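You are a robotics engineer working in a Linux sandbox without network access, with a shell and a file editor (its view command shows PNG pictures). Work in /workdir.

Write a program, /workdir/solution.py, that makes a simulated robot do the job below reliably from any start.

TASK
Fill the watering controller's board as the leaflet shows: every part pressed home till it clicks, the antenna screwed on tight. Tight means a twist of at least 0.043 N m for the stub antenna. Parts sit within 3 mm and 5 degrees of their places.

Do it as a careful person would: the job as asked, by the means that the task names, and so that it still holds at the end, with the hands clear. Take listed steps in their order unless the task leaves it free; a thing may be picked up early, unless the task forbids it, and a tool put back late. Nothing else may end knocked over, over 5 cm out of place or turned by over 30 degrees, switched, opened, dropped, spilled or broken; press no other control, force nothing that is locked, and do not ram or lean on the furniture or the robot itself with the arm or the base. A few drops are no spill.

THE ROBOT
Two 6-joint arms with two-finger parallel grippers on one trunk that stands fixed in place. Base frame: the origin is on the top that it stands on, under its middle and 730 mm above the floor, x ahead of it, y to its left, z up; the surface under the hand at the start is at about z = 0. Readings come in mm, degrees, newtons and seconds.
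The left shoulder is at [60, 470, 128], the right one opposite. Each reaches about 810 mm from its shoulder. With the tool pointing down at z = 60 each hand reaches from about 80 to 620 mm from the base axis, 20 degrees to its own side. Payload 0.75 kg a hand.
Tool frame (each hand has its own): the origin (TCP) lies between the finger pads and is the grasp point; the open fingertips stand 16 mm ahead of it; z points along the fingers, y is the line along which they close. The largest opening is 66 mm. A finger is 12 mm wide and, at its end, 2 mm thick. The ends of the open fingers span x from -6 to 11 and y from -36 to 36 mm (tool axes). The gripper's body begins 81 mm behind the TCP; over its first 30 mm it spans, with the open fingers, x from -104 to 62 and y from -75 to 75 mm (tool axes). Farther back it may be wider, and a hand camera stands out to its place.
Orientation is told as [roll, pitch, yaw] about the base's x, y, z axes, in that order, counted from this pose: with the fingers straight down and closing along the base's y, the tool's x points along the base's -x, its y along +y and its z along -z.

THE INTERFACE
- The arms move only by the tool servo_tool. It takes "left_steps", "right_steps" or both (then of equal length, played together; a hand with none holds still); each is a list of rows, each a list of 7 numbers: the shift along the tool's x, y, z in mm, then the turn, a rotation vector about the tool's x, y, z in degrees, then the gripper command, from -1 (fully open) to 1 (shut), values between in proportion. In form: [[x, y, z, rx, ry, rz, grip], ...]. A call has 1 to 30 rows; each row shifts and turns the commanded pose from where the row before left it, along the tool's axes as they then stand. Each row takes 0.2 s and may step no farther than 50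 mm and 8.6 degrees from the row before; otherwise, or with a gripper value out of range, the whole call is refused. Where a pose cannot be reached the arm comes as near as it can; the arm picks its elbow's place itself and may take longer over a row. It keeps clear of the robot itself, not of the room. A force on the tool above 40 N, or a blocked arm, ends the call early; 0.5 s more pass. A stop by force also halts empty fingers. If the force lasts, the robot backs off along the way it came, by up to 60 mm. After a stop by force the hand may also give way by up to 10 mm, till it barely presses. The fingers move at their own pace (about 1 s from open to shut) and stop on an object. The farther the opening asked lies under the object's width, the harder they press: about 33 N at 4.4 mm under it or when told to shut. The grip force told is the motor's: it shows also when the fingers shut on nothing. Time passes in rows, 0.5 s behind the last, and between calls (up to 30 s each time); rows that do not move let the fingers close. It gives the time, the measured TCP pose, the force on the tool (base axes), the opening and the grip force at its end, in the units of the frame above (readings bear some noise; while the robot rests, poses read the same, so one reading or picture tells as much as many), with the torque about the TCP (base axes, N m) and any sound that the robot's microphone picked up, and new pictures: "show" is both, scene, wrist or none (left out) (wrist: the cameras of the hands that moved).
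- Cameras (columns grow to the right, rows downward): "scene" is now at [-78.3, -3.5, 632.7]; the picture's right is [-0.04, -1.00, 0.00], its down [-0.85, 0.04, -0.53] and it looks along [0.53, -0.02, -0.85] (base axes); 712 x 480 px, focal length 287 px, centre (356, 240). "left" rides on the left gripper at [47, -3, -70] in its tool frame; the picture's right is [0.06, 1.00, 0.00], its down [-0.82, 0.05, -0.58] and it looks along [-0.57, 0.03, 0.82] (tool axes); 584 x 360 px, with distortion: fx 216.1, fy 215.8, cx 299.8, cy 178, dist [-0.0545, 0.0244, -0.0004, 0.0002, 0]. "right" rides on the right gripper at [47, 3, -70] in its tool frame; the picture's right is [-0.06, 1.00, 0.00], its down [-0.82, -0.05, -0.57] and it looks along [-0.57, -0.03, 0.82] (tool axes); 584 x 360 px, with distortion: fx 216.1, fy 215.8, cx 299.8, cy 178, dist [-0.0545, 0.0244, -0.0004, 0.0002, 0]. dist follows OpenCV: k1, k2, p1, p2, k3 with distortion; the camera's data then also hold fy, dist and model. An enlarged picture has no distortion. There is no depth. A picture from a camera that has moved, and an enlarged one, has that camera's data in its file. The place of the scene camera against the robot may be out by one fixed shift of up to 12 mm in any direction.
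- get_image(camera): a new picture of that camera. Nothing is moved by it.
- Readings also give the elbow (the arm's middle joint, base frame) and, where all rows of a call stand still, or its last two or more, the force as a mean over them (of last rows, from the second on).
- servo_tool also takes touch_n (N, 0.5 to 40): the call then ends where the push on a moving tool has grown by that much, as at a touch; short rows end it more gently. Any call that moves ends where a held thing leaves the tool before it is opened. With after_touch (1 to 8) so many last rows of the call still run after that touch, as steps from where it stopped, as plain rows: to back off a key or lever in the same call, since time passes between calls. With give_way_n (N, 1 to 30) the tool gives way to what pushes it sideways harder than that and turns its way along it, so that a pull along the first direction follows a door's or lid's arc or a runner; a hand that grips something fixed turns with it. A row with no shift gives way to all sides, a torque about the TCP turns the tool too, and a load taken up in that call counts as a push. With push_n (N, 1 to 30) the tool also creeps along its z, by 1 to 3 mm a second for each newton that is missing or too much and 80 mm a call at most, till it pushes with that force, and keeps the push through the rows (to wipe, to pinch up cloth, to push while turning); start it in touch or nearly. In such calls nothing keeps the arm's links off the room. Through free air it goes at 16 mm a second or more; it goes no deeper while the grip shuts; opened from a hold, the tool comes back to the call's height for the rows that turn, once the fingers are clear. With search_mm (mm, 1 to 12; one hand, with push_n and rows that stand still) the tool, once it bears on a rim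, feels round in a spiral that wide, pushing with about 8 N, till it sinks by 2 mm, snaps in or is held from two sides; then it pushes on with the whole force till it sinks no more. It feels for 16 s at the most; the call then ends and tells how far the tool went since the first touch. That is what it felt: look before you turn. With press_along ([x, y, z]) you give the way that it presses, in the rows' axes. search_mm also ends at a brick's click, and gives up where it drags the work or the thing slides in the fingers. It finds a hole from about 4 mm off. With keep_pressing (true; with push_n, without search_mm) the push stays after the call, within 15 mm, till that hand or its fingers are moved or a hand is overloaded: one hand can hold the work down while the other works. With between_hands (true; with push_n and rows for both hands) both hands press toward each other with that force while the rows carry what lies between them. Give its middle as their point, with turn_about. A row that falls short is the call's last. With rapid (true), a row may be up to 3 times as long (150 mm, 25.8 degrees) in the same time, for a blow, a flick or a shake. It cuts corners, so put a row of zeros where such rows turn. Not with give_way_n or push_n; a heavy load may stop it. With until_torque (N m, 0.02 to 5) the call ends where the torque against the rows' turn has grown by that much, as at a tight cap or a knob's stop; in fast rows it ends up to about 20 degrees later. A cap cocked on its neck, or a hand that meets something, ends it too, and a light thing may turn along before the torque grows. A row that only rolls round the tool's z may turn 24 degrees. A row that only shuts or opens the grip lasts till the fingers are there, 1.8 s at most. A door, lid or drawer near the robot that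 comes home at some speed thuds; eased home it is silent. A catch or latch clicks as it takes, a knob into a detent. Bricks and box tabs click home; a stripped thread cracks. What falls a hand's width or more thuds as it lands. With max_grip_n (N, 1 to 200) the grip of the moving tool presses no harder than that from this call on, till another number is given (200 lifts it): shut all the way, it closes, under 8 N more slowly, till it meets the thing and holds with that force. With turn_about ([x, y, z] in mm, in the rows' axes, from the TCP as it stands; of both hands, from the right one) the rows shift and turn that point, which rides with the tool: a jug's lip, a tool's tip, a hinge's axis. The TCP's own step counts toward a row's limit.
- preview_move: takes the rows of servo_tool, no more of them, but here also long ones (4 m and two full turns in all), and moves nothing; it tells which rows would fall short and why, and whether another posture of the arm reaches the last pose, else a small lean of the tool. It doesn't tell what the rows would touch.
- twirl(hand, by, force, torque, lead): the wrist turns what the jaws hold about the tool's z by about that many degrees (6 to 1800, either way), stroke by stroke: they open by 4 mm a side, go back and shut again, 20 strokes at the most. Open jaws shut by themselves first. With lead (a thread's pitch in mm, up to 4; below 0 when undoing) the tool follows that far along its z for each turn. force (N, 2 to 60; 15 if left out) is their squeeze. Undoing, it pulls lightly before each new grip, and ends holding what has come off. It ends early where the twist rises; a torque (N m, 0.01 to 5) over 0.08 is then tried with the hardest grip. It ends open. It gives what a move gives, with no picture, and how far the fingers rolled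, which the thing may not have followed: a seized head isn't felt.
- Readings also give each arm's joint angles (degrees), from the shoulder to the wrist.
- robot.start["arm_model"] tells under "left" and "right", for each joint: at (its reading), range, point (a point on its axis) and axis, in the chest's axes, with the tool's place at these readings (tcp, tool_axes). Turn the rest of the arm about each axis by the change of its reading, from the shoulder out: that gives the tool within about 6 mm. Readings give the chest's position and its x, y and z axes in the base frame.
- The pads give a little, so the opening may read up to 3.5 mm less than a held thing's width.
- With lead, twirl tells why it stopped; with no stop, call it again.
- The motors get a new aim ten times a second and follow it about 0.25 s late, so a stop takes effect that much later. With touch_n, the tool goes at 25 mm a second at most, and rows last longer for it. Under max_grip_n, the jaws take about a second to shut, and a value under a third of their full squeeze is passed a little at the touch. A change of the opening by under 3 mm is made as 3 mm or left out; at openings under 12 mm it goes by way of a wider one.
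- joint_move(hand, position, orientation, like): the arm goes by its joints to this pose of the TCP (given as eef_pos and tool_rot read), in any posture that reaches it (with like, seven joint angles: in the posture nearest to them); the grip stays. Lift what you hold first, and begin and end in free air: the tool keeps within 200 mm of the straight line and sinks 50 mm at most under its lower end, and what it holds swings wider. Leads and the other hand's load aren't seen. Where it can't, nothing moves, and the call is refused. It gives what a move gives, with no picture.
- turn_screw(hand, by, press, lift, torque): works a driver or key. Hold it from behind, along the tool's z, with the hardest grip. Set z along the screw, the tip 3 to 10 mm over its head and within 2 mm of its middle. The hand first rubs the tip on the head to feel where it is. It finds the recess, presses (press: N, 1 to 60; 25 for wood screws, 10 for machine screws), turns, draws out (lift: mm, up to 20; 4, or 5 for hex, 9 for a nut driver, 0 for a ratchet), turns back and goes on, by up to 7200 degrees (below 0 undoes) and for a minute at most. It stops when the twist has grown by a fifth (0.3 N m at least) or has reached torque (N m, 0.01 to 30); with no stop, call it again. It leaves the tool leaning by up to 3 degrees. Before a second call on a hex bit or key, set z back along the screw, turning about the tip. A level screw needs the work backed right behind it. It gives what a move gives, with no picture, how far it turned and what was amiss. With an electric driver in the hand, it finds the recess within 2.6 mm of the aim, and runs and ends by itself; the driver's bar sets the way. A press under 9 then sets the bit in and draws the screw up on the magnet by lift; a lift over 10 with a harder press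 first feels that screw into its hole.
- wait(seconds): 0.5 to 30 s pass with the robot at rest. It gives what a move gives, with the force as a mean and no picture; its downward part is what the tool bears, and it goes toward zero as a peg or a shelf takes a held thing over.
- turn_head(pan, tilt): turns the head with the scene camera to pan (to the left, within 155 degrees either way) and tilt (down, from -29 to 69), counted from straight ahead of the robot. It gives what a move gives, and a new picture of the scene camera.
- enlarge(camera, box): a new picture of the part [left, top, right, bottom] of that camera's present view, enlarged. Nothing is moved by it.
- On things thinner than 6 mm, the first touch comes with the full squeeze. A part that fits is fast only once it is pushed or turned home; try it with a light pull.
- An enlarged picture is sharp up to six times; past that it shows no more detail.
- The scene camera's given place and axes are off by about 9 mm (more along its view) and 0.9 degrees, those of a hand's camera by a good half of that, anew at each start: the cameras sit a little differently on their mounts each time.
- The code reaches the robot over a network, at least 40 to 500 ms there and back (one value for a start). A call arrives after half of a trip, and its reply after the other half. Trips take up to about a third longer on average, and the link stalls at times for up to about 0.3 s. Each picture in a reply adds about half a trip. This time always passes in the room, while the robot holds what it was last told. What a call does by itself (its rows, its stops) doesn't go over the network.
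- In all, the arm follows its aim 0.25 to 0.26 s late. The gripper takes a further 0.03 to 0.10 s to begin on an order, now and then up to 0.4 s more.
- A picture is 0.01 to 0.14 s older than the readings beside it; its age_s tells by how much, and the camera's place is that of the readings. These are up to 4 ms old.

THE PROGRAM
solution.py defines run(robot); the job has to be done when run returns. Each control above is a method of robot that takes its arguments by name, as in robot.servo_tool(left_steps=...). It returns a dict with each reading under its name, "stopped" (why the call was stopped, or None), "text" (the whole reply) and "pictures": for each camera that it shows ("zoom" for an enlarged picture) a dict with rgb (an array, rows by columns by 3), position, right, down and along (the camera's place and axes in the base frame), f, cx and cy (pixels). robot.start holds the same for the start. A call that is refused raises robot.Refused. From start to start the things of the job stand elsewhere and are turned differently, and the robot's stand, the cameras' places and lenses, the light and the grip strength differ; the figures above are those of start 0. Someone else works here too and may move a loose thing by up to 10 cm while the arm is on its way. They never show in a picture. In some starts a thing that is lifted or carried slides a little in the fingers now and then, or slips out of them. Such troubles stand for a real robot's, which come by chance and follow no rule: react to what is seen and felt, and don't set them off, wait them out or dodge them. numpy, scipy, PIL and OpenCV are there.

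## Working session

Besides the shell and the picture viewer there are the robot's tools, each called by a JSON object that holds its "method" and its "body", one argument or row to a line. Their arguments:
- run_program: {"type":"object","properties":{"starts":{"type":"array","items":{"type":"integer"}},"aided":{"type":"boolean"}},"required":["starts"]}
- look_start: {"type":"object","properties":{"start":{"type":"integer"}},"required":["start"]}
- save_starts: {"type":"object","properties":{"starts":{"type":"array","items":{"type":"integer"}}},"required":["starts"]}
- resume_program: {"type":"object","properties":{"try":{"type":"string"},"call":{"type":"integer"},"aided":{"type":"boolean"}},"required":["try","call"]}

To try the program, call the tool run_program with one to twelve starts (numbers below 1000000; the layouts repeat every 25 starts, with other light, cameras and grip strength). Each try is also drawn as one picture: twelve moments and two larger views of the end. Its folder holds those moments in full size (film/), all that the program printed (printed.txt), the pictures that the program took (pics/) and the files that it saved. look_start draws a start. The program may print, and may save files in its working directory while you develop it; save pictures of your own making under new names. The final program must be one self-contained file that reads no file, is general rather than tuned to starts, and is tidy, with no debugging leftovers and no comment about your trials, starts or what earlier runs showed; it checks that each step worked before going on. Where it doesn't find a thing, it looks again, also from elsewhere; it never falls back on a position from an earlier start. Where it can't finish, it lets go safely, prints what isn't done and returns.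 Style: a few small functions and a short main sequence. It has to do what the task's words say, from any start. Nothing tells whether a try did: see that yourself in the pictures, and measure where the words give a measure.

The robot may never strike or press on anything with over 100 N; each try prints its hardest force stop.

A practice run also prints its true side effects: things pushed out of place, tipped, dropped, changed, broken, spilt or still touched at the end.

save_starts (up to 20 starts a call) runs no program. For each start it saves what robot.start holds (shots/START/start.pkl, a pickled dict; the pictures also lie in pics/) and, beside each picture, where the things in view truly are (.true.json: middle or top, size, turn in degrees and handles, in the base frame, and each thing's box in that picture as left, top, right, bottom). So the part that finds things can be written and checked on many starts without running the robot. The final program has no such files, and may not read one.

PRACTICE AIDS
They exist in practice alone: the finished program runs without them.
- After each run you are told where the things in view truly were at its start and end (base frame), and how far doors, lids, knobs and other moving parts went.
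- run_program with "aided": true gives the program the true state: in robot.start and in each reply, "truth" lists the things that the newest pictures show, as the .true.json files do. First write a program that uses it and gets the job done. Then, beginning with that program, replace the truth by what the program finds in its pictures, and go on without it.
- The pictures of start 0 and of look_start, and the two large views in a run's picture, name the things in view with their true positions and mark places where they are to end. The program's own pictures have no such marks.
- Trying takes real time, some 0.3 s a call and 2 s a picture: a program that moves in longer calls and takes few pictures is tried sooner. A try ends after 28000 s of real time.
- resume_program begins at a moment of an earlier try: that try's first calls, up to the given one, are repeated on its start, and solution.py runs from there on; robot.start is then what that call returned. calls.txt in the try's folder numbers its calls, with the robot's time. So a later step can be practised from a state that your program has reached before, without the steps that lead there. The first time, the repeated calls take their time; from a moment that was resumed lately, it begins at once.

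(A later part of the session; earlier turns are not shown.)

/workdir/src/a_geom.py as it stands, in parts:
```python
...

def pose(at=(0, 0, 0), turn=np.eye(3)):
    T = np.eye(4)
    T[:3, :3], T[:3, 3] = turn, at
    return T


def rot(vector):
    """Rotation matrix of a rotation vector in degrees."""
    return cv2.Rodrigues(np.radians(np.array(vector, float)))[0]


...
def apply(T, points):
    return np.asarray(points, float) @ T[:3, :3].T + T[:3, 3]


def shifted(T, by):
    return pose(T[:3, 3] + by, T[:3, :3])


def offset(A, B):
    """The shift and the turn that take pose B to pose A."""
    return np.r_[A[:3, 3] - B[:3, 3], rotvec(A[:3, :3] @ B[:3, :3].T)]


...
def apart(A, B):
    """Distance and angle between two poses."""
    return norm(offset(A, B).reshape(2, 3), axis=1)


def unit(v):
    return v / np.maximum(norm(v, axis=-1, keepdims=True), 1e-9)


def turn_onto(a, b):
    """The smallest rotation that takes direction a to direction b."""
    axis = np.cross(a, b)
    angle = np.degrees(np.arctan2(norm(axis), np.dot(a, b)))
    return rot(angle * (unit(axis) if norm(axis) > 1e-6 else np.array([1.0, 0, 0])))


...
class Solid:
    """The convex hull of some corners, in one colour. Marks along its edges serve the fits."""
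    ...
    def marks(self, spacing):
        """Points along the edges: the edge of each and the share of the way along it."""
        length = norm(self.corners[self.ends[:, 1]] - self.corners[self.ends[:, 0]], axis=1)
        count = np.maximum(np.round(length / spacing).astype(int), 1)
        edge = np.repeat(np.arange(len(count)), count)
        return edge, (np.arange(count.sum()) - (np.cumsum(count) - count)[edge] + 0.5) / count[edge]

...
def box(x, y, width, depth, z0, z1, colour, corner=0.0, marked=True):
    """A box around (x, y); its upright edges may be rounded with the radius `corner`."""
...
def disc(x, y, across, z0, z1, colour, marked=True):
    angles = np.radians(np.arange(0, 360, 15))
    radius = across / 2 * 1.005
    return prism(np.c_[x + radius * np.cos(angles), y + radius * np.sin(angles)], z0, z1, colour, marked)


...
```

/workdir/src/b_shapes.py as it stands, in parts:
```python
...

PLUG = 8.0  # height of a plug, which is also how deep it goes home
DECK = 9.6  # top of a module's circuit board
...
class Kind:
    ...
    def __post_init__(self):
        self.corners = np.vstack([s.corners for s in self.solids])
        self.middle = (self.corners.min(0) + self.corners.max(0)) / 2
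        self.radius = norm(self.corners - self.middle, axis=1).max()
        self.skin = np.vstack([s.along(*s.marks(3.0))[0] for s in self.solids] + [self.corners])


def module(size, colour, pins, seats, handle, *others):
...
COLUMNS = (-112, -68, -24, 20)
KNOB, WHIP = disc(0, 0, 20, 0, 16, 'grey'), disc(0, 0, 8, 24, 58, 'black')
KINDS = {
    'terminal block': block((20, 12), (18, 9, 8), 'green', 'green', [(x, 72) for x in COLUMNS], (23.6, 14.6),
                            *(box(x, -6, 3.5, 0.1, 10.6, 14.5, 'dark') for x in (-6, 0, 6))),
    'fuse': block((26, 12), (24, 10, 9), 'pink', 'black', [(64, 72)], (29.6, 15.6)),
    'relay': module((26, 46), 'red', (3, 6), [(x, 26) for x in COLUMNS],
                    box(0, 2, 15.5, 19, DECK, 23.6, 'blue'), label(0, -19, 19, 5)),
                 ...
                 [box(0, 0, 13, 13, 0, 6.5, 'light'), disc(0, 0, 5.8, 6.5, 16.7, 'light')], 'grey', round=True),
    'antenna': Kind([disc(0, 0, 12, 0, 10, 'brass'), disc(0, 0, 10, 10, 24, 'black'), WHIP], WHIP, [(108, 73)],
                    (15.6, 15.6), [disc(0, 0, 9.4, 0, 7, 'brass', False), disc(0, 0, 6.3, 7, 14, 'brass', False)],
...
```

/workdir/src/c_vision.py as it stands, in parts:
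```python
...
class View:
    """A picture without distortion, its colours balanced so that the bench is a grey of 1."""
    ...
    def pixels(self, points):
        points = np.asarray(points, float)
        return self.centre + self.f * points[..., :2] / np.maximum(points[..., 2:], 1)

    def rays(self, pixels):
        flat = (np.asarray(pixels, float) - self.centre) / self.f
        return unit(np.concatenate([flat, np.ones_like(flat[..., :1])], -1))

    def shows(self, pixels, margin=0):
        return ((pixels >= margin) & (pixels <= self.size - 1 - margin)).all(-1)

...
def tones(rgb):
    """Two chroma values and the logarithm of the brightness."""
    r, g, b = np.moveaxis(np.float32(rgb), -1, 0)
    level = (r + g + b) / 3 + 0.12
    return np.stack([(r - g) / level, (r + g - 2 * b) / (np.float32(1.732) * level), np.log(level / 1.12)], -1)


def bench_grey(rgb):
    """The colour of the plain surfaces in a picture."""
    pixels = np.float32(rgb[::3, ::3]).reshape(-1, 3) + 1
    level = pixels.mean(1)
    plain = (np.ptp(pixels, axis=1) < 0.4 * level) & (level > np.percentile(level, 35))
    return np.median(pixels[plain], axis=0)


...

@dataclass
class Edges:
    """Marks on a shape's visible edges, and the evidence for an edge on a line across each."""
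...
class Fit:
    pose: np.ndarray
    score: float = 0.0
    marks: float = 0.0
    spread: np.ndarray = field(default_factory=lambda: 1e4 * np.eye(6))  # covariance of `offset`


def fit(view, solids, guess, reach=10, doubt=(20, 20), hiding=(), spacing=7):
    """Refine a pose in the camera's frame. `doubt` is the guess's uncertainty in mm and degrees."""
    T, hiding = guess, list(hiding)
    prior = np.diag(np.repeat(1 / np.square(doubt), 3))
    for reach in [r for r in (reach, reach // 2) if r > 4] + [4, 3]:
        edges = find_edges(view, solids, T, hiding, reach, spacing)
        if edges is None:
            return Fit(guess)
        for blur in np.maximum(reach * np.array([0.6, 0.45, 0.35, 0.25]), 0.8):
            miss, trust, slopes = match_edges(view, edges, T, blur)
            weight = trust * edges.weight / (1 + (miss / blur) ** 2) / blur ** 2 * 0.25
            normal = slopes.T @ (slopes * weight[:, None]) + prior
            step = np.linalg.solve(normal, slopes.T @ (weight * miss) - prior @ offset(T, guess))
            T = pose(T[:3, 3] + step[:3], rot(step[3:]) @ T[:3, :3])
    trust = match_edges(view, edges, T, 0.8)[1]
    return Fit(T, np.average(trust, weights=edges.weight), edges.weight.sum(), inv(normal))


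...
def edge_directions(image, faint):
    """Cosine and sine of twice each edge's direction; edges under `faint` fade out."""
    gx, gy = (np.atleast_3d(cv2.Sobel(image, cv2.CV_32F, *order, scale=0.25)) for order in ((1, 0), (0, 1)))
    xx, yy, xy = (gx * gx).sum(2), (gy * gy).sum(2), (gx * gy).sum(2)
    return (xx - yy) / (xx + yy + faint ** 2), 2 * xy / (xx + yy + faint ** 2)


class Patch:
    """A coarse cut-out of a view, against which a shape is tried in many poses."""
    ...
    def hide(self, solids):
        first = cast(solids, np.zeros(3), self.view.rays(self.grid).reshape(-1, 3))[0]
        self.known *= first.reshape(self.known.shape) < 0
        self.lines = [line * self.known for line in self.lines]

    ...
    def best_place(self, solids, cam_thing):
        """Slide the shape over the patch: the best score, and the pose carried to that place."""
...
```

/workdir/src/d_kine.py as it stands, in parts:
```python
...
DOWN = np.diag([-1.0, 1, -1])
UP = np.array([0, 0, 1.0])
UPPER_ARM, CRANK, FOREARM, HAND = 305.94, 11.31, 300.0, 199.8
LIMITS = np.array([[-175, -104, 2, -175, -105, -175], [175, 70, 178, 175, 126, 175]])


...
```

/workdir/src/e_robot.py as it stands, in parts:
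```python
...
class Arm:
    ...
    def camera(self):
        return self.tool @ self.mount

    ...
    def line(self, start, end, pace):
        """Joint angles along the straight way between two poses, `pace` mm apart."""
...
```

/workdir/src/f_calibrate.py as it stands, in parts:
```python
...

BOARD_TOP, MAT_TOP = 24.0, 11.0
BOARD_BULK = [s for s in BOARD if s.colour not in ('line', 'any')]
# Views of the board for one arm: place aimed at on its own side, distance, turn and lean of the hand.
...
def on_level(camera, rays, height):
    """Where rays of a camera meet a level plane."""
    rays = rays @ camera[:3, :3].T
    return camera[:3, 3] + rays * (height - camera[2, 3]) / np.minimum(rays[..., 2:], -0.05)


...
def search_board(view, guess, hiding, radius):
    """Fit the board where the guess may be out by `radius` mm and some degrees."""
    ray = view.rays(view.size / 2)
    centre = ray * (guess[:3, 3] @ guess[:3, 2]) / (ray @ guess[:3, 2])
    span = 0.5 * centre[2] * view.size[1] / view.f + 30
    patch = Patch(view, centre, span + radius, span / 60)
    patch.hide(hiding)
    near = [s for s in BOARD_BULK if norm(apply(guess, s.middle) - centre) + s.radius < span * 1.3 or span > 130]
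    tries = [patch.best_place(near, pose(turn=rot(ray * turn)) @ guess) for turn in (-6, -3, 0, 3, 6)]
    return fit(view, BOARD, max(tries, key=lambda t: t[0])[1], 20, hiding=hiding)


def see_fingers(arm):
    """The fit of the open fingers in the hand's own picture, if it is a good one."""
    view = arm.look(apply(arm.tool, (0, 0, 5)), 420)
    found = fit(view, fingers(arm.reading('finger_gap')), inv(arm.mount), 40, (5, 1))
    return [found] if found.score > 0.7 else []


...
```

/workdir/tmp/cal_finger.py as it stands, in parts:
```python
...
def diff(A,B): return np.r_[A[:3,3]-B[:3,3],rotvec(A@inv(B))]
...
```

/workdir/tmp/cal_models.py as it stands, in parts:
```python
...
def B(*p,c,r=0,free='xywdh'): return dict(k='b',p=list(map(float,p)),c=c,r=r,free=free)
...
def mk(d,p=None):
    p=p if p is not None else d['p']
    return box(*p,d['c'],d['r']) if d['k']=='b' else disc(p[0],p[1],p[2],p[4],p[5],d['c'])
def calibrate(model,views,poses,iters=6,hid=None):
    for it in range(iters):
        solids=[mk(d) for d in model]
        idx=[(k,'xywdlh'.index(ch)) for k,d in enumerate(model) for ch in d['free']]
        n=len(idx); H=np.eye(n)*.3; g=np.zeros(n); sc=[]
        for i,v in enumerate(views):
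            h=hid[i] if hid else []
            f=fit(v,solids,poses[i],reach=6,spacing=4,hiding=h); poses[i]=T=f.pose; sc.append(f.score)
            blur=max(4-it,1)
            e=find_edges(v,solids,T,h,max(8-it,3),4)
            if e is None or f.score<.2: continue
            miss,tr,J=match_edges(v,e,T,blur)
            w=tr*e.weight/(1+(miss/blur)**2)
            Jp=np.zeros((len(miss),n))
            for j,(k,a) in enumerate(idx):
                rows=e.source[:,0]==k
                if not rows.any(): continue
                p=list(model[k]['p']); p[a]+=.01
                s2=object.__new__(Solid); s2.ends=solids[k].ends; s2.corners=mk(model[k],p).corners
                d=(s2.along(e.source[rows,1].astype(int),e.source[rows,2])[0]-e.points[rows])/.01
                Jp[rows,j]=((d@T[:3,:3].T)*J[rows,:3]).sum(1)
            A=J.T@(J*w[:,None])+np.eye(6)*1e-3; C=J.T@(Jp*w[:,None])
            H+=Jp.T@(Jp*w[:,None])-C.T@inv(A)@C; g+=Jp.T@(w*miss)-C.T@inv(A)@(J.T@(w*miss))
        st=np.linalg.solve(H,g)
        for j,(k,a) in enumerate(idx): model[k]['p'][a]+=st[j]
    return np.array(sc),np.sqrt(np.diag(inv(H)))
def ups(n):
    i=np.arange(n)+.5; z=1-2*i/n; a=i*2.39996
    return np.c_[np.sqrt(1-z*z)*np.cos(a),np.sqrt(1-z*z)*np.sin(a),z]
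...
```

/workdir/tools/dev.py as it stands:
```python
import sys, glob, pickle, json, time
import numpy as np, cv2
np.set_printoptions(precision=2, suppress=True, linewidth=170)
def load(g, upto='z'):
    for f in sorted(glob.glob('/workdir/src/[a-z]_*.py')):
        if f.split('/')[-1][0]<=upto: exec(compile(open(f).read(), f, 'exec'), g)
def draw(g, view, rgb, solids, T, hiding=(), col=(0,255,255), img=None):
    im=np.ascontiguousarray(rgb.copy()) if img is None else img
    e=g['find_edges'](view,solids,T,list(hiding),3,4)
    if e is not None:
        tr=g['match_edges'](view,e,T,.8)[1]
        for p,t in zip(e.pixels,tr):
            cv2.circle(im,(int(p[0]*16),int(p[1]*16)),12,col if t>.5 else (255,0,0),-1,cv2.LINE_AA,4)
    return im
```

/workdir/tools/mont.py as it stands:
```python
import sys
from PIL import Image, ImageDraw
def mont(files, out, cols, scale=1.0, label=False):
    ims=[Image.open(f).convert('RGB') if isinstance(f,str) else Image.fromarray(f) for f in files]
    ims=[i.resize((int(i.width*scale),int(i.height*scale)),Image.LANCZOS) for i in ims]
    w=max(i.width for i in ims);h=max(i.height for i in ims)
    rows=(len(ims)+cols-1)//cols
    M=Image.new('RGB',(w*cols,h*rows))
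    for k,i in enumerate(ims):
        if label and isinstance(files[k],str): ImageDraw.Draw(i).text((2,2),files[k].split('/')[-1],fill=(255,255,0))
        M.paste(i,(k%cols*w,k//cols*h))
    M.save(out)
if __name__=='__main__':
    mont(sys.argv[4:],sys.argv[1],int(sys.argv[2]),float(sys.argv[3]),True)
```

```bash
cd /workdir; cat > tmp/t2.py <<'E'
import sys; sys.path.insert(0,'tools')
from dev import *
from mont import mont
P=pickle.load(open('runs/007_start0/data.pkl','rb'))
g=lambda d:np.uint8(255*(d['pic']['rgb']/255)**.7)
A=[d for d in P['out'] if d['tag']=='antenna']; K=[d for d in P['out'] if d['tag']=='knob']; F=[d for d in P['out'] if d['tag']=='fuse']
print([(d['pic']['f'],d['pic']['rgb'].shape,d['pic']['position'],d['pic']['along']) for d in A])
mont([g(d)[:,100:484] for d in A[:3]+K[:2]+F[:1]],'tmp/a.png',3,1.2)
E
python tmp/t2.py
```

```text
[(718.9, (359, 584, 3), array([ 436.8, -268. ,  168.3]), array([-0.2 , -0.89, -0.41])), (718.9, (359, 584, 3), array([ 332.7, -297. ,  167. ]), array([ 0.6 , -0.68, -0.43])), (718.9, (359, 584, 3), array([ 368.7, -381.1,  213.5]), array([ 0.56, -0.04, -0.83])), (718.9, (359, 584, 3), array([ 294.5, -382.2,  170.6]), array([ 0.9 , -0.04, -0.44])), (718.9, (359, 584, 3), array([ 331.8, -474.3,  169.3]), array([ 0.6 ,  0.67, -0.43])), (718.9, (359, 584, 3), array([ 430.2, -502.4,  169.2]), array([-0.13,  0.9 , -0.42]))]
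```

View /workdir/tmp/a.png

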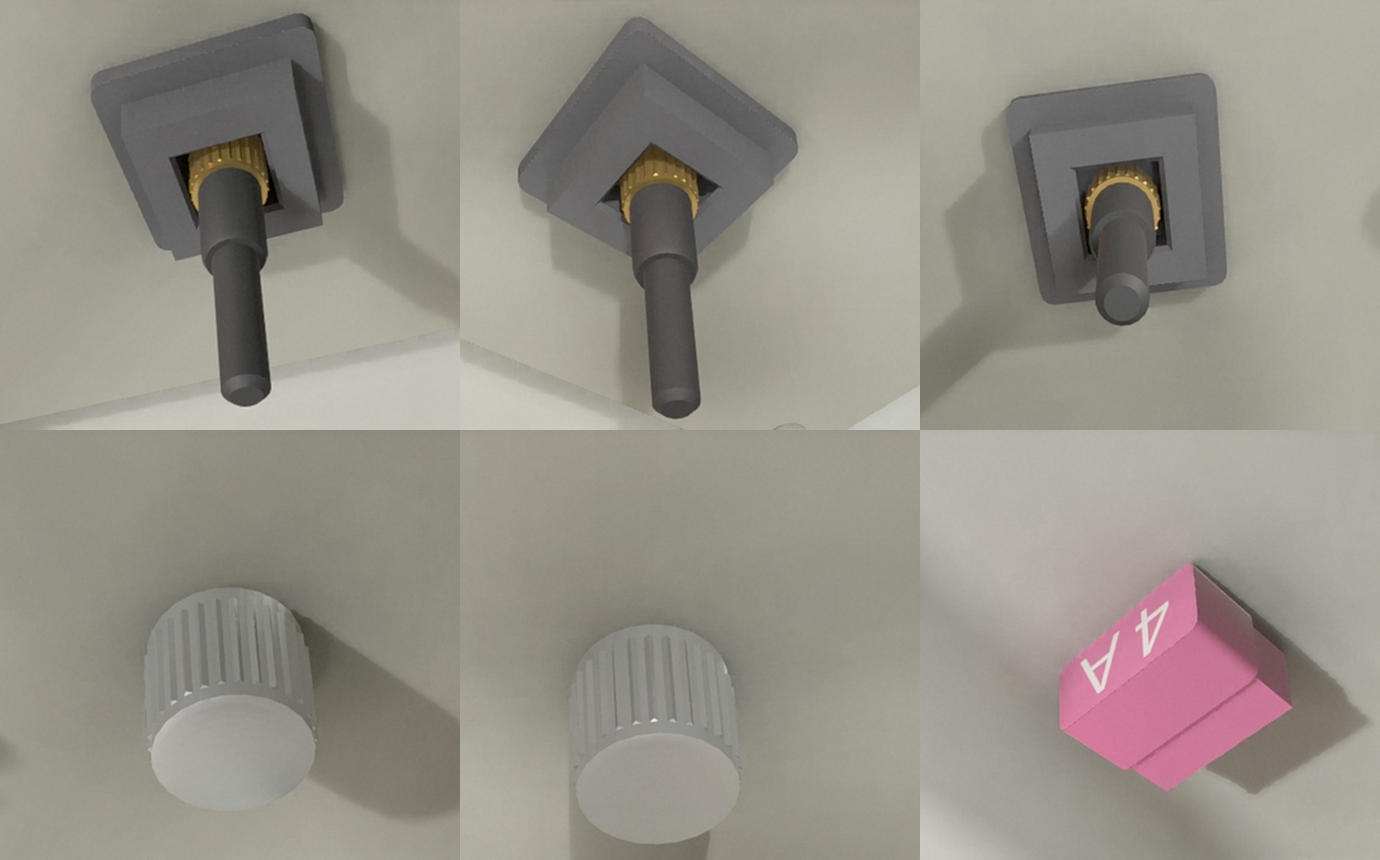

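```bash
cd /workdir; python - <<'E'
s=open('tmp/cal_models.py').read()
a=s.index("def mk("); b=s.index("def ups(")
open('tools/shapefit.py','w').write('''def B(*p,c,r=0,free='xywdh',m=True): return dict(k='b',p=list(map(float,p)),c=c,r=r,free=free,m=m)
def Dc(*p,c,free='xywh',m=True): return dict(k='d',p=[p[0],p[1],p[2],0,p[3],p[4]],c=c,free=free,m=m)
'''+s[a:b].replace("def calibrate(","def shapefit(").replace("box(*p,d['c'],d['r'])","box(*p,d['c'],d['r'],d['m'])").replace("p[4],p[5],d['c'])","p[4],p[5],d['c'],d['m'])")+'''
def show(model,sd):
    for d in model: print('   ',d['k'],d['c'],np.array(d['p']),d['free'])
def data(st,run='013'):
    P=pickle.load(open(f'/workdir/runs/{run}_start{st}/data.pkl','rb'))
    for o in P['out']: o['pic']['rgb']=cv2.imdecode(o['pic']['rgb'],1)
    P['grey']={o['hand']:bench_grey(o['pic']['rgb']) for o in P['out'] if o['tag']=='mat'}
    return P
NAMES={'valve relay':'relay','terminal block':'terminal block','power module':'power module','wireless board':'wireless board','main controller':'main controller','timer board':'clock board','soil sensor board':'soil board','display module':'display','alarm buzzer':'alarm'}
''')
E
cat > tmp/cal_ant.py <<'E'
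import sys; sys.path.insert(0,'tools')
from dev import *
from mont import mont
load(globals(),'f'); exec(open('tools/shapefit.py').read())
M={'antenna':[B(0,0,40,40,0,4,c='grey',r=4,free='wdh'),B(0,0,30,30,4,14,c='grey',free='wd'),B(0,0,15,15,14,14.05,c='any',free='wd'),Dc(0,0,12,12,19,c='brass',free='xywh'),Dc(0,0,10,19,34,c='dark',free='xywh'),Dc(0,0,7,34,64,c='dark',free='xywh'),Dc(0,0,4,64,66,c='grey',free='xywh')],
 'knob':[Dc(0,0,20,0,15.3,c='grey',free='h'),Dc(0,0,18.6,15.3,16,c='grey',free='wh')]}
ims=[]
for nm,model in M.items():
    views=[];poses=[];rgbs=[]
    for run in ('0','12','23'):
        P=pickle.load(open(f'runs/007_start{run}/data.pkl','rb'))
        for d in P['out']:
            if d['tag']!=nm: continue
            v=View(d['pic'],bench_grey(d['pic']['rgb'])); sol=[mk(x) for x in model]
            best=[]
            for dist in ((150,170,190) if nm=='antenna' else (125,140,155)):
                p=v.rays(v.size/2)*dist; pa=Patch(v,p,70); R=v.read[:3,:3].T
                best.append(pa.best_place(sol,pose(p-R@[0,0,30 if nm=='antenna' else 8],R)))
            f=max((fit(v,sol,b[1],24,(20,4)) for b in best),key=lambda f:f.score)
            views.append(v);poses.append(f.pose);rgbs.append(d['pic']['rgb'])
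    for k in range(3): sc,sd=shapefit(model,views,poses)
    print(nm,sc,[ (v.read@T)[2,3].round() for v,T in zip(views,poses)]); show(model,sd)
    for i in (0,2,3) if nm=='antenna' else (0,1,2): ims.append(draw(globals(),views[i],np.uint8(255*(rgbs[i]/255)**.7),[mk(x) for x in model],poses[i])[:,100:484])
mont(ims,'tmp/a.png',3,1)
E
python tmp/cal_ant.py
```

```text
antenna [0.8  0.73 0.8  0.81 0.79 0.8 ] [np.float64(-20.0), np.float64(-24.0), np.float64(-39.0), np.float64(-32.0), np.float64(-31.0), np.float64(-25.0)]
    b grey [ 0.    0.   55.72 55.67  0.    0.03] wdh
    b grey [ 0.    0.   41.82 41.81  4.   14.  ] wd
    b any [ 0.    0.   21.77 21.58 14.   14.05] wd
    d brass [ 0.08  0.04 19.76  0.   12.   17.83] xywh
    d dark [ 0.04 -0.02 15.8   0.   19.   40.07] xywh
    d dark [ 0.06 -0.08 10.78  0.   34.   80.49] xywh
    d grey [ 0.12 -0.14  7.13  0.   64.   82.38] xywh
knob [0.62 0.56 0.63 0.28 0.62 0.68] [np.float64(10.0), np.float64(8.0), np.float64(0.0), np.float64(11.0), np.float64(1.0), np.float64(6.0)]
    d grey [ 0.    0.   20.    0.    0.   13.83] h
    d grey [ 0.    0.   19.07  0.   15.3  15.49] wh
```

View /workdir/tmp/a.png

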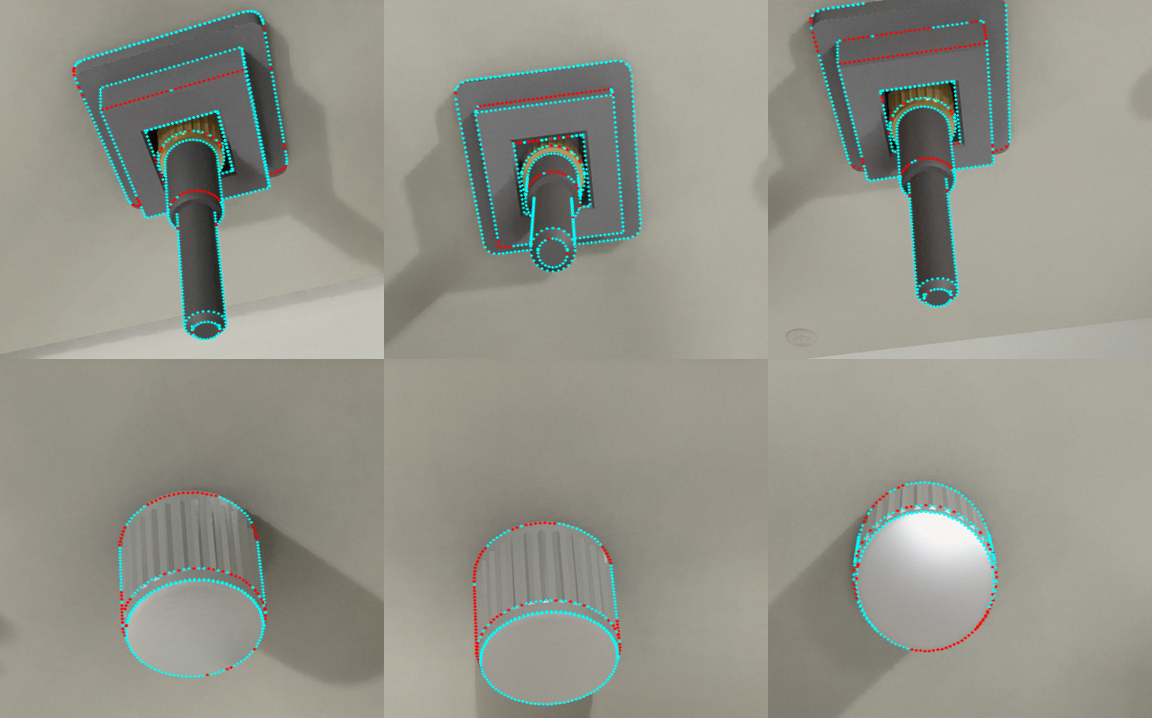

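```bash
cd /workdir; cat > tmp/ortho.py <<'E'
import sys; sys.path.insert(0,'tools')
from dev import *
from mont import mont
load(globals(),'f'); exec(open('tools/shapefit.py').read())
ims=[]
for st in (4,0,12):
    P=data(st); u,v=np.meshgrid(np.arange(-520,520.),np.arange(400,-230.,-1))
    pts=apply(P['board'],np.dstack([u,v,0*u-13])); out=np.zeros(u.shape+(3,),np.uint8)
    for pic in [P['whole']]+[o['pic'] for o in P['out'] if o['tag']=='tile']:
        V=View(pic,[1,1,1]); px=V.pixels(apply(inv(P['scene']),pts)); ok=V.shows(px)
        out[ok]=cv2.remap(pic['rgb'],np.float32(px),None,cv2.INTER_LINEAR)[ok]
    g=cv2.GaussianBlur(out.astype(np.float32).mean(2),(0,0),1)
    col=np.abs(np.diff(np.median(g[250:480],axis=0))); row=np.abs(np.diff(np.median(g[:,150:900],axis=1)))
    print(st,'left',u[0,col[:200].argmax()],'right',u[0,800+col[800:].argmax()],'rows',[(v[i,0],round(row[i],1)) for i in range(1,len(row)-1) if row[i]>2 and row[i]>=max(row[i-1],row[i+1])])
    for k in range(-500,501,100):
        cv2.line(out,(k+520,0),(k+520,8),(255,255,0)); cv2.putText(out,str(k),(k+510,20),0,.35,(255,255,0))
    for k in range(-200,401,100): cv2.putText(out,str(k),(0,400-k),0,.35,(255,255,0))
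    ims.append(out)
mont(ims[:2],'tmp/a.png',2,.8)
E
python tmp/ortho.py
```

```text
4 left -399.0 right 397.0 rows [(np.float64(383.0), np.float32(2.3)), (np.float64(357.0), np.float32(4.6)), (np.float64(344.0), np.float32(3.5)), (np.float64(336.0), np.float32(5.7)), (np.float64(326.0), np.float32(2.3)), (np.float64(324.0), np.float32(2.1)), (np.float64(320.0), np.float32(4.7)), (np.float64(315.0), np.float32(10.0)), (np.float64(305.0), np.float32(3.3)), (np.float64(303.0), np.float32(4.1)), (np.float64(301.0), np.float32(5.2)), (np.float64(296.0), np.float32(2.4)), (np.float64(292.0), np.float32(2.2)), (np.float64(268.0), np.float32(2.2)), (np.float64(219.0), np.float32(11.7)), (np.float64(210.0), np.float32(2.9)), (np.float64(105.0), np.float32(7.1)), (np.float64(87.0), np.float32(2.1)), (np.float64(85.0), np.float32(2.8)), (np.float64(68.0), np.float32(2.8)), (np.float64(11.0), np.float32(2.9)), (np.float64(8.0), np.float32(2.6)), (np.float64(4.0), np.float32(2.7)), (np.float64(-31.0), np.float32(3.1)), (np.float64(-38.0), np.float32(4.9)), (np.float64(-40.0), np.float32(2.1)), (np.float64(-52.0), np.float32(4.5)), (np.float64(-63.0), np.float32(6.4)), (np.float64(-70.0), np.float32(3.5)), (np.float64(-72.0), np.float32(3.6)), (np.float64(-90.0), np.float32(5.8)), (np.float64(-98.0), np.float32(3.5)), (np.float64(-105.0), np.float32(3.0)), (np.float64(-117.0), np.float32(11.8)), (np.float64(-120.0), np.float32(14.5)), (np.float64(-123.0), np.float32(13.7)), (np.float64(-128.0), np.float32(4.9)), (np.float64(-133.0), np.float32(2.5))]
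0 left -400.0 right 397.0 rows [(np.float64(399.0), np.float32(2.1)), (np.float64(372.0), np.float32(2.8)), (np.float64(350.0), np.float32(4.2)), (np.float64(338.0), np.float32(2.4)), (np.float64(329.0), np.float32(11.9)), (np.float64(322.0), np.float32(3.8)), (np.float64(310.0), np.float32(2.8)), (np.float64(294.0), np.float32(2.2)), (np.float64(292.0), np.float32(2.3)), (np.float64(290.0), np.float32(2.3)), (np.float64(277.0), np.float32(2.3)), (np.float64(275.0), np.float32(2.6)), (np.float64(272.0), np.float32(2.0)), (np.float64(224.0), np.float32(8.6)), (np.float64(219.0), np.float32(4.2)), (np.float64(209.0), np.float32(19.3)), (np.float64(202.0), np.float32(7.9)), (np.float64(108.0), np.float32(2.2)), (np.float64(75.0), np.float32(3.8)), (np.float64(73.0), np.float32(4.4)), (np.float64(68.0), np.float32(4.8)), (np.float64(57.0), np.float32(2.1)), (np.float64(37.0), np.float32(2.2)), (np.float64(31.0), np.float32(2.2)), (np.float64(15.0), np.float32(3.9)), (np.float64(13.0), np.float32(4.3)), (np.float64(10.0), np.float32(2.3)), (np.float64(4.0), np.float32(5.0)), (np.float64(-2.0), np.float32(2.0)), (np.float64(-17.0), np.float32(2.4)), (np.float64(-23.0), np.float32(5.0)), (np.float64(-30.0), np.float32(4.2)), (np.float64(-33.0), np.float32(9.1)), (np.float64(-38.0), np.float32(6.5)), (np.float64(-51.0), np.float32(3.8)), (np.float64(-56.0), np.float32(2.1)), (np.float64(-62.0), np.float32(5.3)), (np.float64(-64.0), np.float32(3.3)), (np.float64(-69.0), np.float32(3.0)), (np.float64(-71.0), np.float32(2.9)), (np.float64(-76.0), np.float32(8.4)), (np.float64(-87.0), np.float32(5.5)), (np.float64(-117.0), np.float32(10.9)), (np.float64(-121.0), np.float32(7.8)), (np.float64(-124.0), np.float32(8.3)), (np.float64(-127.0), np.float32(6.3)), (np.float64(-134.0), np.float32(2.2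))]
12 left -399.0 right 397.0 rows [(np.float64(395.0), np.float32(2.2)), (np.float64(383.0), np.float32(2.1)), (np.float64(378.0), np.float32(2.6)), (np.float64(366.0), np.float32(4.1)), (np.float64(350.0), np.float32(2.5)), (np.float64(341.0), np.float32(7.9)), (np.float64(319.0), np.float32(2.6)), (np.float64(317.0), np.float32(2.0)), (np.float64(222.0), np.float32(2.3)), (np.float64(218.0), np.float32(5.8)), (np.float64(202.0), np.float32(4.3)), (np.float64(105.0), np.float32(8.7)), (np.float64(100.0), np.float32(2.6)), (np.float64(95.0), np.float32(10.0)), (np.float64(93.0), np.float32(11.9)), (np.float64(76.0), np.float32(6.9)), (np.float64(73.0), np.float32(6.2)), (np.float64(68.0), np.float32(5.0)), (np.float64(26.0), np.float32(3.4)), (np.float64(21.0), np.float32(3.9)), (np.float64(14.0), np.float32(2.5)), (np.float64(10.0), np.float32(3.4)), (np.float64(7.0), np.float32(3.1)), (np.float64(5.0), np.float32(10.3)), (np.float64(1.0), np.float32(3.2)), (np.float64(-1.0), np.float32(3.5)), (np.float64(-5.0), np.float32(4.6)), (np.float64(-7.0), np.float32(4.9)), (np.float64(-13.0), np.float32(4.5)), (np.float64(-23.0), np.float32(5.0)), (np.float64(-33.0), np.float32(6.6)), (np.float64(-37.0), np.float32(3.2)), (np.float64(-43.0), np.float32(2.3)), (np.float64(-56.0), np.float32(2.7)), (np.float64(-61.0), np.float32(3.5)), (np.float64(-69.0), np.float32(5.0)), (np.float64(-71.0), np.float32(2.4)), (np.float64(-76.0), np.float32(10.7)), (np.float64(-79.0), np.float32(5.1)), (np.float64(-83.0), np.float32(2.4)), (np.float64(-91.0), np.float32(3.1)), (np.float64(-94.0), np.float32(2.5)), (np.float64(-98.0), np.float32(2.3)), (np.float64(-104.0), np.float32(3.3)), (np.float64(-117.0), np.float32(12.3)), (np.float64(-120.0), np.float32(11.1)), (np.float64(-124.0), np.float32(11.5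)), (np.float64(-127.0), np.float32(7.5)), (np.float64(-131.0), np.float32(3.6))]
```

View /workdir/tmp/a.png

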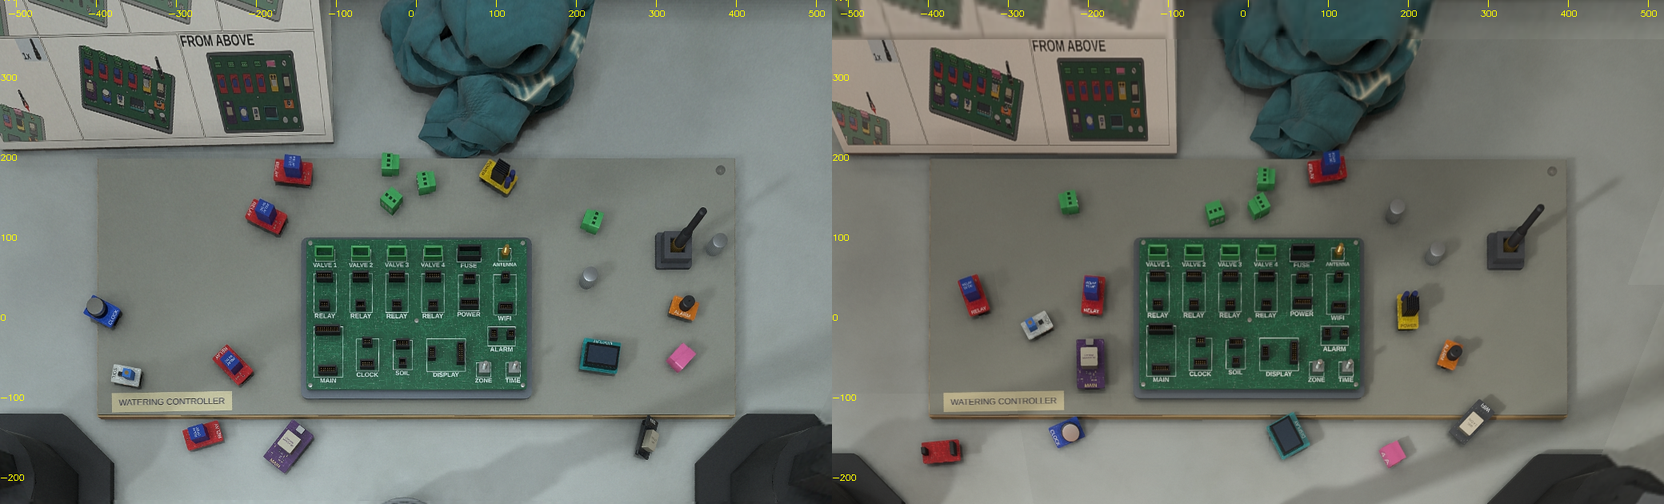

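```bash
cd /workdir
python - <<'E'
s=open('/workdir/src/c_vision.py').read()
s=s.replace('''def fit(view, solids, guess, reach=10, doubt=(20, 20), hiding=(), spacing=7):
    """Refine a pose in the camera's frame. `doubt` is the guess's uncertainty in mm and degrees."""
    T, hiding = guess, list(hiding)
    prior = np.diag(np.repeat(1 / np.square(doubt), 3))
''','''def doubt(shift, turn, up=UP, height=None, tilt=None):
    """What is known of a pose beforehand: to so many mm and degrees, and better against `up`."""
    along, prior = np.outer(up, up), np.zeros((6, 6))
    prior[:3, :3] = along / (height or shift) ** 2 + (np.eye(3) - along) / shift ** 2
    prior[3:, 3:] = along / turn ** 2 + (np.eye(3) - along) / (tilt or turn) ** 2
    return prior


def fit(view, solids, guess, reach, prior, hiding=(), spacing=7):
    """Refine a pose in the camera's frame; its edges may lie up to `reach` pixels off."""
    T, hiding = guess, list(hiding)
''')
open('/workdir/src/c_vision.py','w').write(s)
s=open('/workdir/src/d_kine.py').read()
s=s.replace("UP = np.array([0, 0, 1.0])\n","")
open('/workdir/src/d_kine.py','w').write(s)
s=open('/workdir/src/a_geom.py').read()
s=s.replace("def pose(at","UP = np.array([0, 0, 1.0])\n\n\ndef pose(at")
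open('/workdir/src/a_geom.py','w').write(s)
s=open('/workdir/src/f_calibrate.py').read()
s=s.replace("[1], 20, hiding=hiding)","[1], 20, doubt(20, 20), hiding)").replace("40, (5, 1))","40, doubt(5, 1))").replace("BOARD_TOP, MAT_TOP = 24.0, 11.0\n","")
open('/workdir/src/f_calibrate.py','w').write(s)
s=open('/workdir/src/b_shapes.py').read()
s=s.replace('''        self.skin = np.vstack([s.along(*s.marks(3.0))[0] for s in self.solids] + [self.corners])
''','''        self.skin = np.vstack([s.along(*s.marks(3.0))[0] for s in self.solids] + [self.corners])
        self.rests = resting_poses(self.solids)
''').replace('''@dataclass
class Kind:''','''def resting_poses(solids):
    """The poses in which a shape lies on level ground at z = 0, each with its tipping angle."""
    corners = np.vstack([s.corners for s in solids])
    weight = np.average([s.middle for s in solids], 0, [ConvexHull(s.corners).volume for s in solids])
    rests = []
    for plane in Solid(corners, 'any').planes:
        T = pose(-plane[3] * UP, turn_onto(plane[:3], -UP))
        points, centre = apply(T, corners), apply(T, weight)
        foot = points[points[:, 2] < 0.02, :2] - centre[:2]
        if np.linalg.svd(foot - foot.mean(0))[1][-1] > 0.5:
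            margin = np.degrees(np.arctan2(-ConvexHull(foot).equations[:, 2].max(), centre[2]))
            if margin > 3:
                rests.append((T, margin))
    return sorted(rests, key=lambda rest: -rest[0][2, 2])


@dataclass
class Kind:''')
s=s.replace("KNOB, WHIP = disc(0, 0, 20, 0, 16, 'grey'), disc(0, 0, 8, 24, 58, 'black')","KNOB, WHIP = disc(0, 0, 19.3, 0, 16, 'grey'), disc(0, 0, 8.6, 30, 62, 'dark')")
s=s.replace("Kind([disc(0, 0, 12, 0, 10, 'brass'), disc(0, 0, 10, 10, 24, 'black'), WHIP]","Kind([disc(0, 0, 15.8, 0, 13, 'brass'), disc(0, 0, 12.6, 13, 30, 'dark'), WHIP]")
s=s.replace("PLUG = 8.0","BOARD_TOP, MAT_TOP = 24.0, 11.0\nPLUG = 8.0")
s+='''MAT = [box(0, 0, 800, 320, -MAT_TOP, 0, 'any')]
HOLDER = [box(0, 0, 44, 44, -4, 0, 'dark', 3), box(0, 0, 33.5, 33.5, 0, 10, 'dark')]
'''
open('/workdir/src/b_shapes.py','w').write(s)
E
cat > src/g_search.py <<'E'


# ---------------------------------------------------------------- finding the parts

def find_mat(view, camera, board):
    """The mat's pose, sought all round the board."""
    guess = inv(camera) @ pose((*board[:2, 3], MAT_TOP), board[:3, :3])
    guess = Patch(view, guess[:3, 3], 620, 4).best_place(MAT, guess)[1]
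    guess = inv(camera) @ pose(on_level(camera, unit(guess[:3, 3]), MAT_TOP), board[:3, :3])
    found = fit(view, MAT, guess, 16, doubt(30, 3, camera[2, :3], 0.5, 0.1))
    print('mat', round(found.score, 2), end=' ')
    return camera @ found.pose


def ground_under(mat, point):
    u, v, _ = apply(inv(mat), point)
    return MAT_TOP if abs(u) < 400 and abs(v) < 160 else 0.0


def lying_poses(kind, step=15):
    """A kind's resting poses under every turn about the vertical."""
    rests = kind.rests[:2] if kind.round else kind.rests
    return [pose(turn=rot([0, 0, turn])) @ rest for rest, _ in rests
            for turn in range(0, 1 if kind.round and rest[2, 2] > 0.9 else 360, step)]


def any_poses(kind, step=20):
    """A kind's poses under every turn, each just touching the ground."""
    count = np.arange(int(41000 / step ** 2)) + 0.5
    z, around = 1 - 2 * count / len(count), 2.39996 * count
    ups = np.c_[np.sqrt(1 - z * z) * np.cos(around), np.sqrt(1 - z * z) * np.sin(around), z]
    turns = [rot([0, 0, turn]) @ turn_onto(up, UP) for up in ups for turn in range(0, 360, step)]
    return [pose(-(kind.corners @ R[2]).min() * UP, R) for R in turns]


def search(view, camera, kind, point, ground, poses, radius, hiding=(), keep=5):
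    """The best fit among poses of a kind near a point; its `merit` ranks it against others."""
    sight = unit(apply(inv(camera), point))
    patch = Patch(view, apply(inv(camera), point), kind.radius + radius, 1.2)
    patch.hide(hiding)
    tries = []
    for T in poses:
        middle = apply(T, kind.middle)
        T = shifted(T, on_level(camera, sight, ground + middle[2]) - middle)
        tries.append(patch.best_place(kind.solids, inv(camera) @ T))
    chosen, fits = [], []
    for _, T in sorted(tries, key=lambda t: -t[0]):
        if len(chosen) < keep and all(apart(T, other)[1] > 25 for other in chosen):
            chosen.append(T)
    reach = int(4 * view.f / apply(inv(camera), point)[2]) + 2
    for T in chosen:
        for tilt in (1.5, 15):
            found = fit(view, kind.solids, T, reach, doubt(10, 15, camera[2, :3], 4, tilt), hiding, 0.3 * reach + 1)
            found.merit = found.score * patch.best_place(kind.solids, found.pose)[0] * (1 if tilt < 5 else 0.95)
            fits.append(found)
    return max(fits, key=lambda f: f.merit)


def spots(view, camera, mat, board):
    """Places on the work area where something stands out from the bench."""
    shrink = 8
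    small = cv2.resize(view.rgb, None, fx=1 / shrink, fy=1 / shrink, interpolation=cv2.INTER_AREA)
    plain = cv2.medianBlur(np.uint8(np.clip(small * 120, 0, 255)), 19) / 120
    plain = tones(cv2.resize(plain, tuple(view.size)))
    contrast = norm((view.tones - plain) * [1, 1, 0.6], axis=2)
    contrast += np.hypot(*edge_directions(view.tones, 0.15)) * 0.5
    pixels = np.dstack(np.meshgrid(*map(np.arange, view.size)))
    points = on_level(camera, view.rays(pixels), MAT_TOP + 5)
    on_mat, on_board = apply(inv(mat), points), apply(inv(board), points)
    free = (on_mat[..., 1] < 165) & (on_mat[..., 1] > -300) & (abs(on_mat[..., 0]) < 480)
    free &= (abs(on_board[..., 0]) > 146) | (abs(on_board[..., 1] - 3) > 108)
    mass = cv2.GaussianBlur(np.minimum(contrast, 0.6) * np.float32(free), (0, 0), 9)
    peaks = (mass >= cv2.dilate(mass, np.ones((31, 31)))) & (mass > 0.13) & view.shows(pixels, 12)
    return [(points[v, u], pixels[v, u]) for v, u in np.argwhere(peaks)]
E
sed -i 's/    marks: float = 0.0/    marks: float = 0.0/; s/^    spread: np.ndarray = field(default_factory=lambda: 1e4 \* np.eye(6)).*/&\n    merit: float = 0.0/' src/c_vision.py
cat > tmp/t_spots.py <<'E'
import sys; sys.path.insert(0,'tools')
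from dev import *
from mont import mont
load(globals(),'g'); exec(open('tools/shapefit.py').read())
print({n:len(k.rests) for n,k in KINDS.items()})
ims=[]
for st in (0,4,5,12,13,17,18,23):
    P=data(st); g=P['greys']['scene']; t=time.time()
    mat=find_mat(View(P['whole'],g),P['scene'],P['board']); print(st,offset(inv(P['board'])@mat,np.eye(4)),round(time.time()-t,2),end=' ')
    S=[]
    for o in P['out'][:6]:
        v=View(o['pic'],g); sp=spots(v,P['scene'],mat,P['board']); S+=[p for p,_ in sp]; im=o['pic']['rgb'].copy()
        for p,px in sp: cv2.circle(im,tuple(map(int,px)),10,(255,255,0),2)
        if st==18: ims.append(im)
    S=np.array(S); print(len(S),[round(norm(S[:,:2]-apply(P['W'],t['centre'])[:2],axis=1).min()) for t in P['truth'][1:]])
mont(ims[3:]+ims[:3],'tmp/a.png',3,.65)
E
python tmp/t_spots.py
```

```text
{'terminal block': 6, 'fuse': 6, 'relay': 11, 'wireless board': 8, 'power module': 8, 'soil board': 12, 'clock board': 8, 'main controller': 2, 'alarm': 8, 'display': 4, 'knob': 26, 'antenna': 26}
mat 0.4 0 [ -97.88 -278.16  -13.08    0.      0.      0.18] 0.04 35 [150, 269, 4, 254, 148, 269, 305, 302, 129, 14, 69, 11, 117, 16, 80]
mat 0.7 4 [  0.83  40.29 -12.95   0.03  -0.    -0.01] 0.03 60 [4, 0, 1, 1, 3, 1, 3, 1, 4, 16, 18, 8, 4, 5, 2]
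mat 0.65 5 [  0.99  40.   -12.88   0.04  -0.    -0.05] 0.03 58 [0, 2, 0, 2, 1, 2, 1, 4, 3, 12, 18, 11, 4, 11, 5]
mat 0.73 12 [  0.53  40.48 -13.06   0.04   0.    -0.07] 0.03 78 [0, 1, 5, 4, 7, 3, 4, 0, 5, 12, 15, 10, 11, 10, 3]
mat 0.64 13 [  1.23  39.89 -13.     0.01  -0.01   0.02] 0.03 71 [1, 2, 9, 2, 6, 1, 1, 4, 2, 14, 18, 7, 3, 14, 0]
mat 0.72 17 [ -0.05  41.05 -13.06   0.04  -0.01  -0.31] 0.03 57 [4, 3, 3, 2, 5, 1, 3, 1, 2, 5, 18, 13, 5, 9, 8]
mat 0.7 18 [  1.33  43.69 -13.09  -0.02  -0.    -0.1 ] 0.03 69 [0, 0, 2, 1, 5, 1, 3, 1, 1, 14, 17, 10, 6, 18, 9]
mat 0.69 23 [ -0.97  40.37 -13.02   0.03   0.    -0.22] 0.03 68 [5, 2, 3, 1, 2, 1, 2, 2, 4, 15, 18, 8, 10, 15, 2]
```

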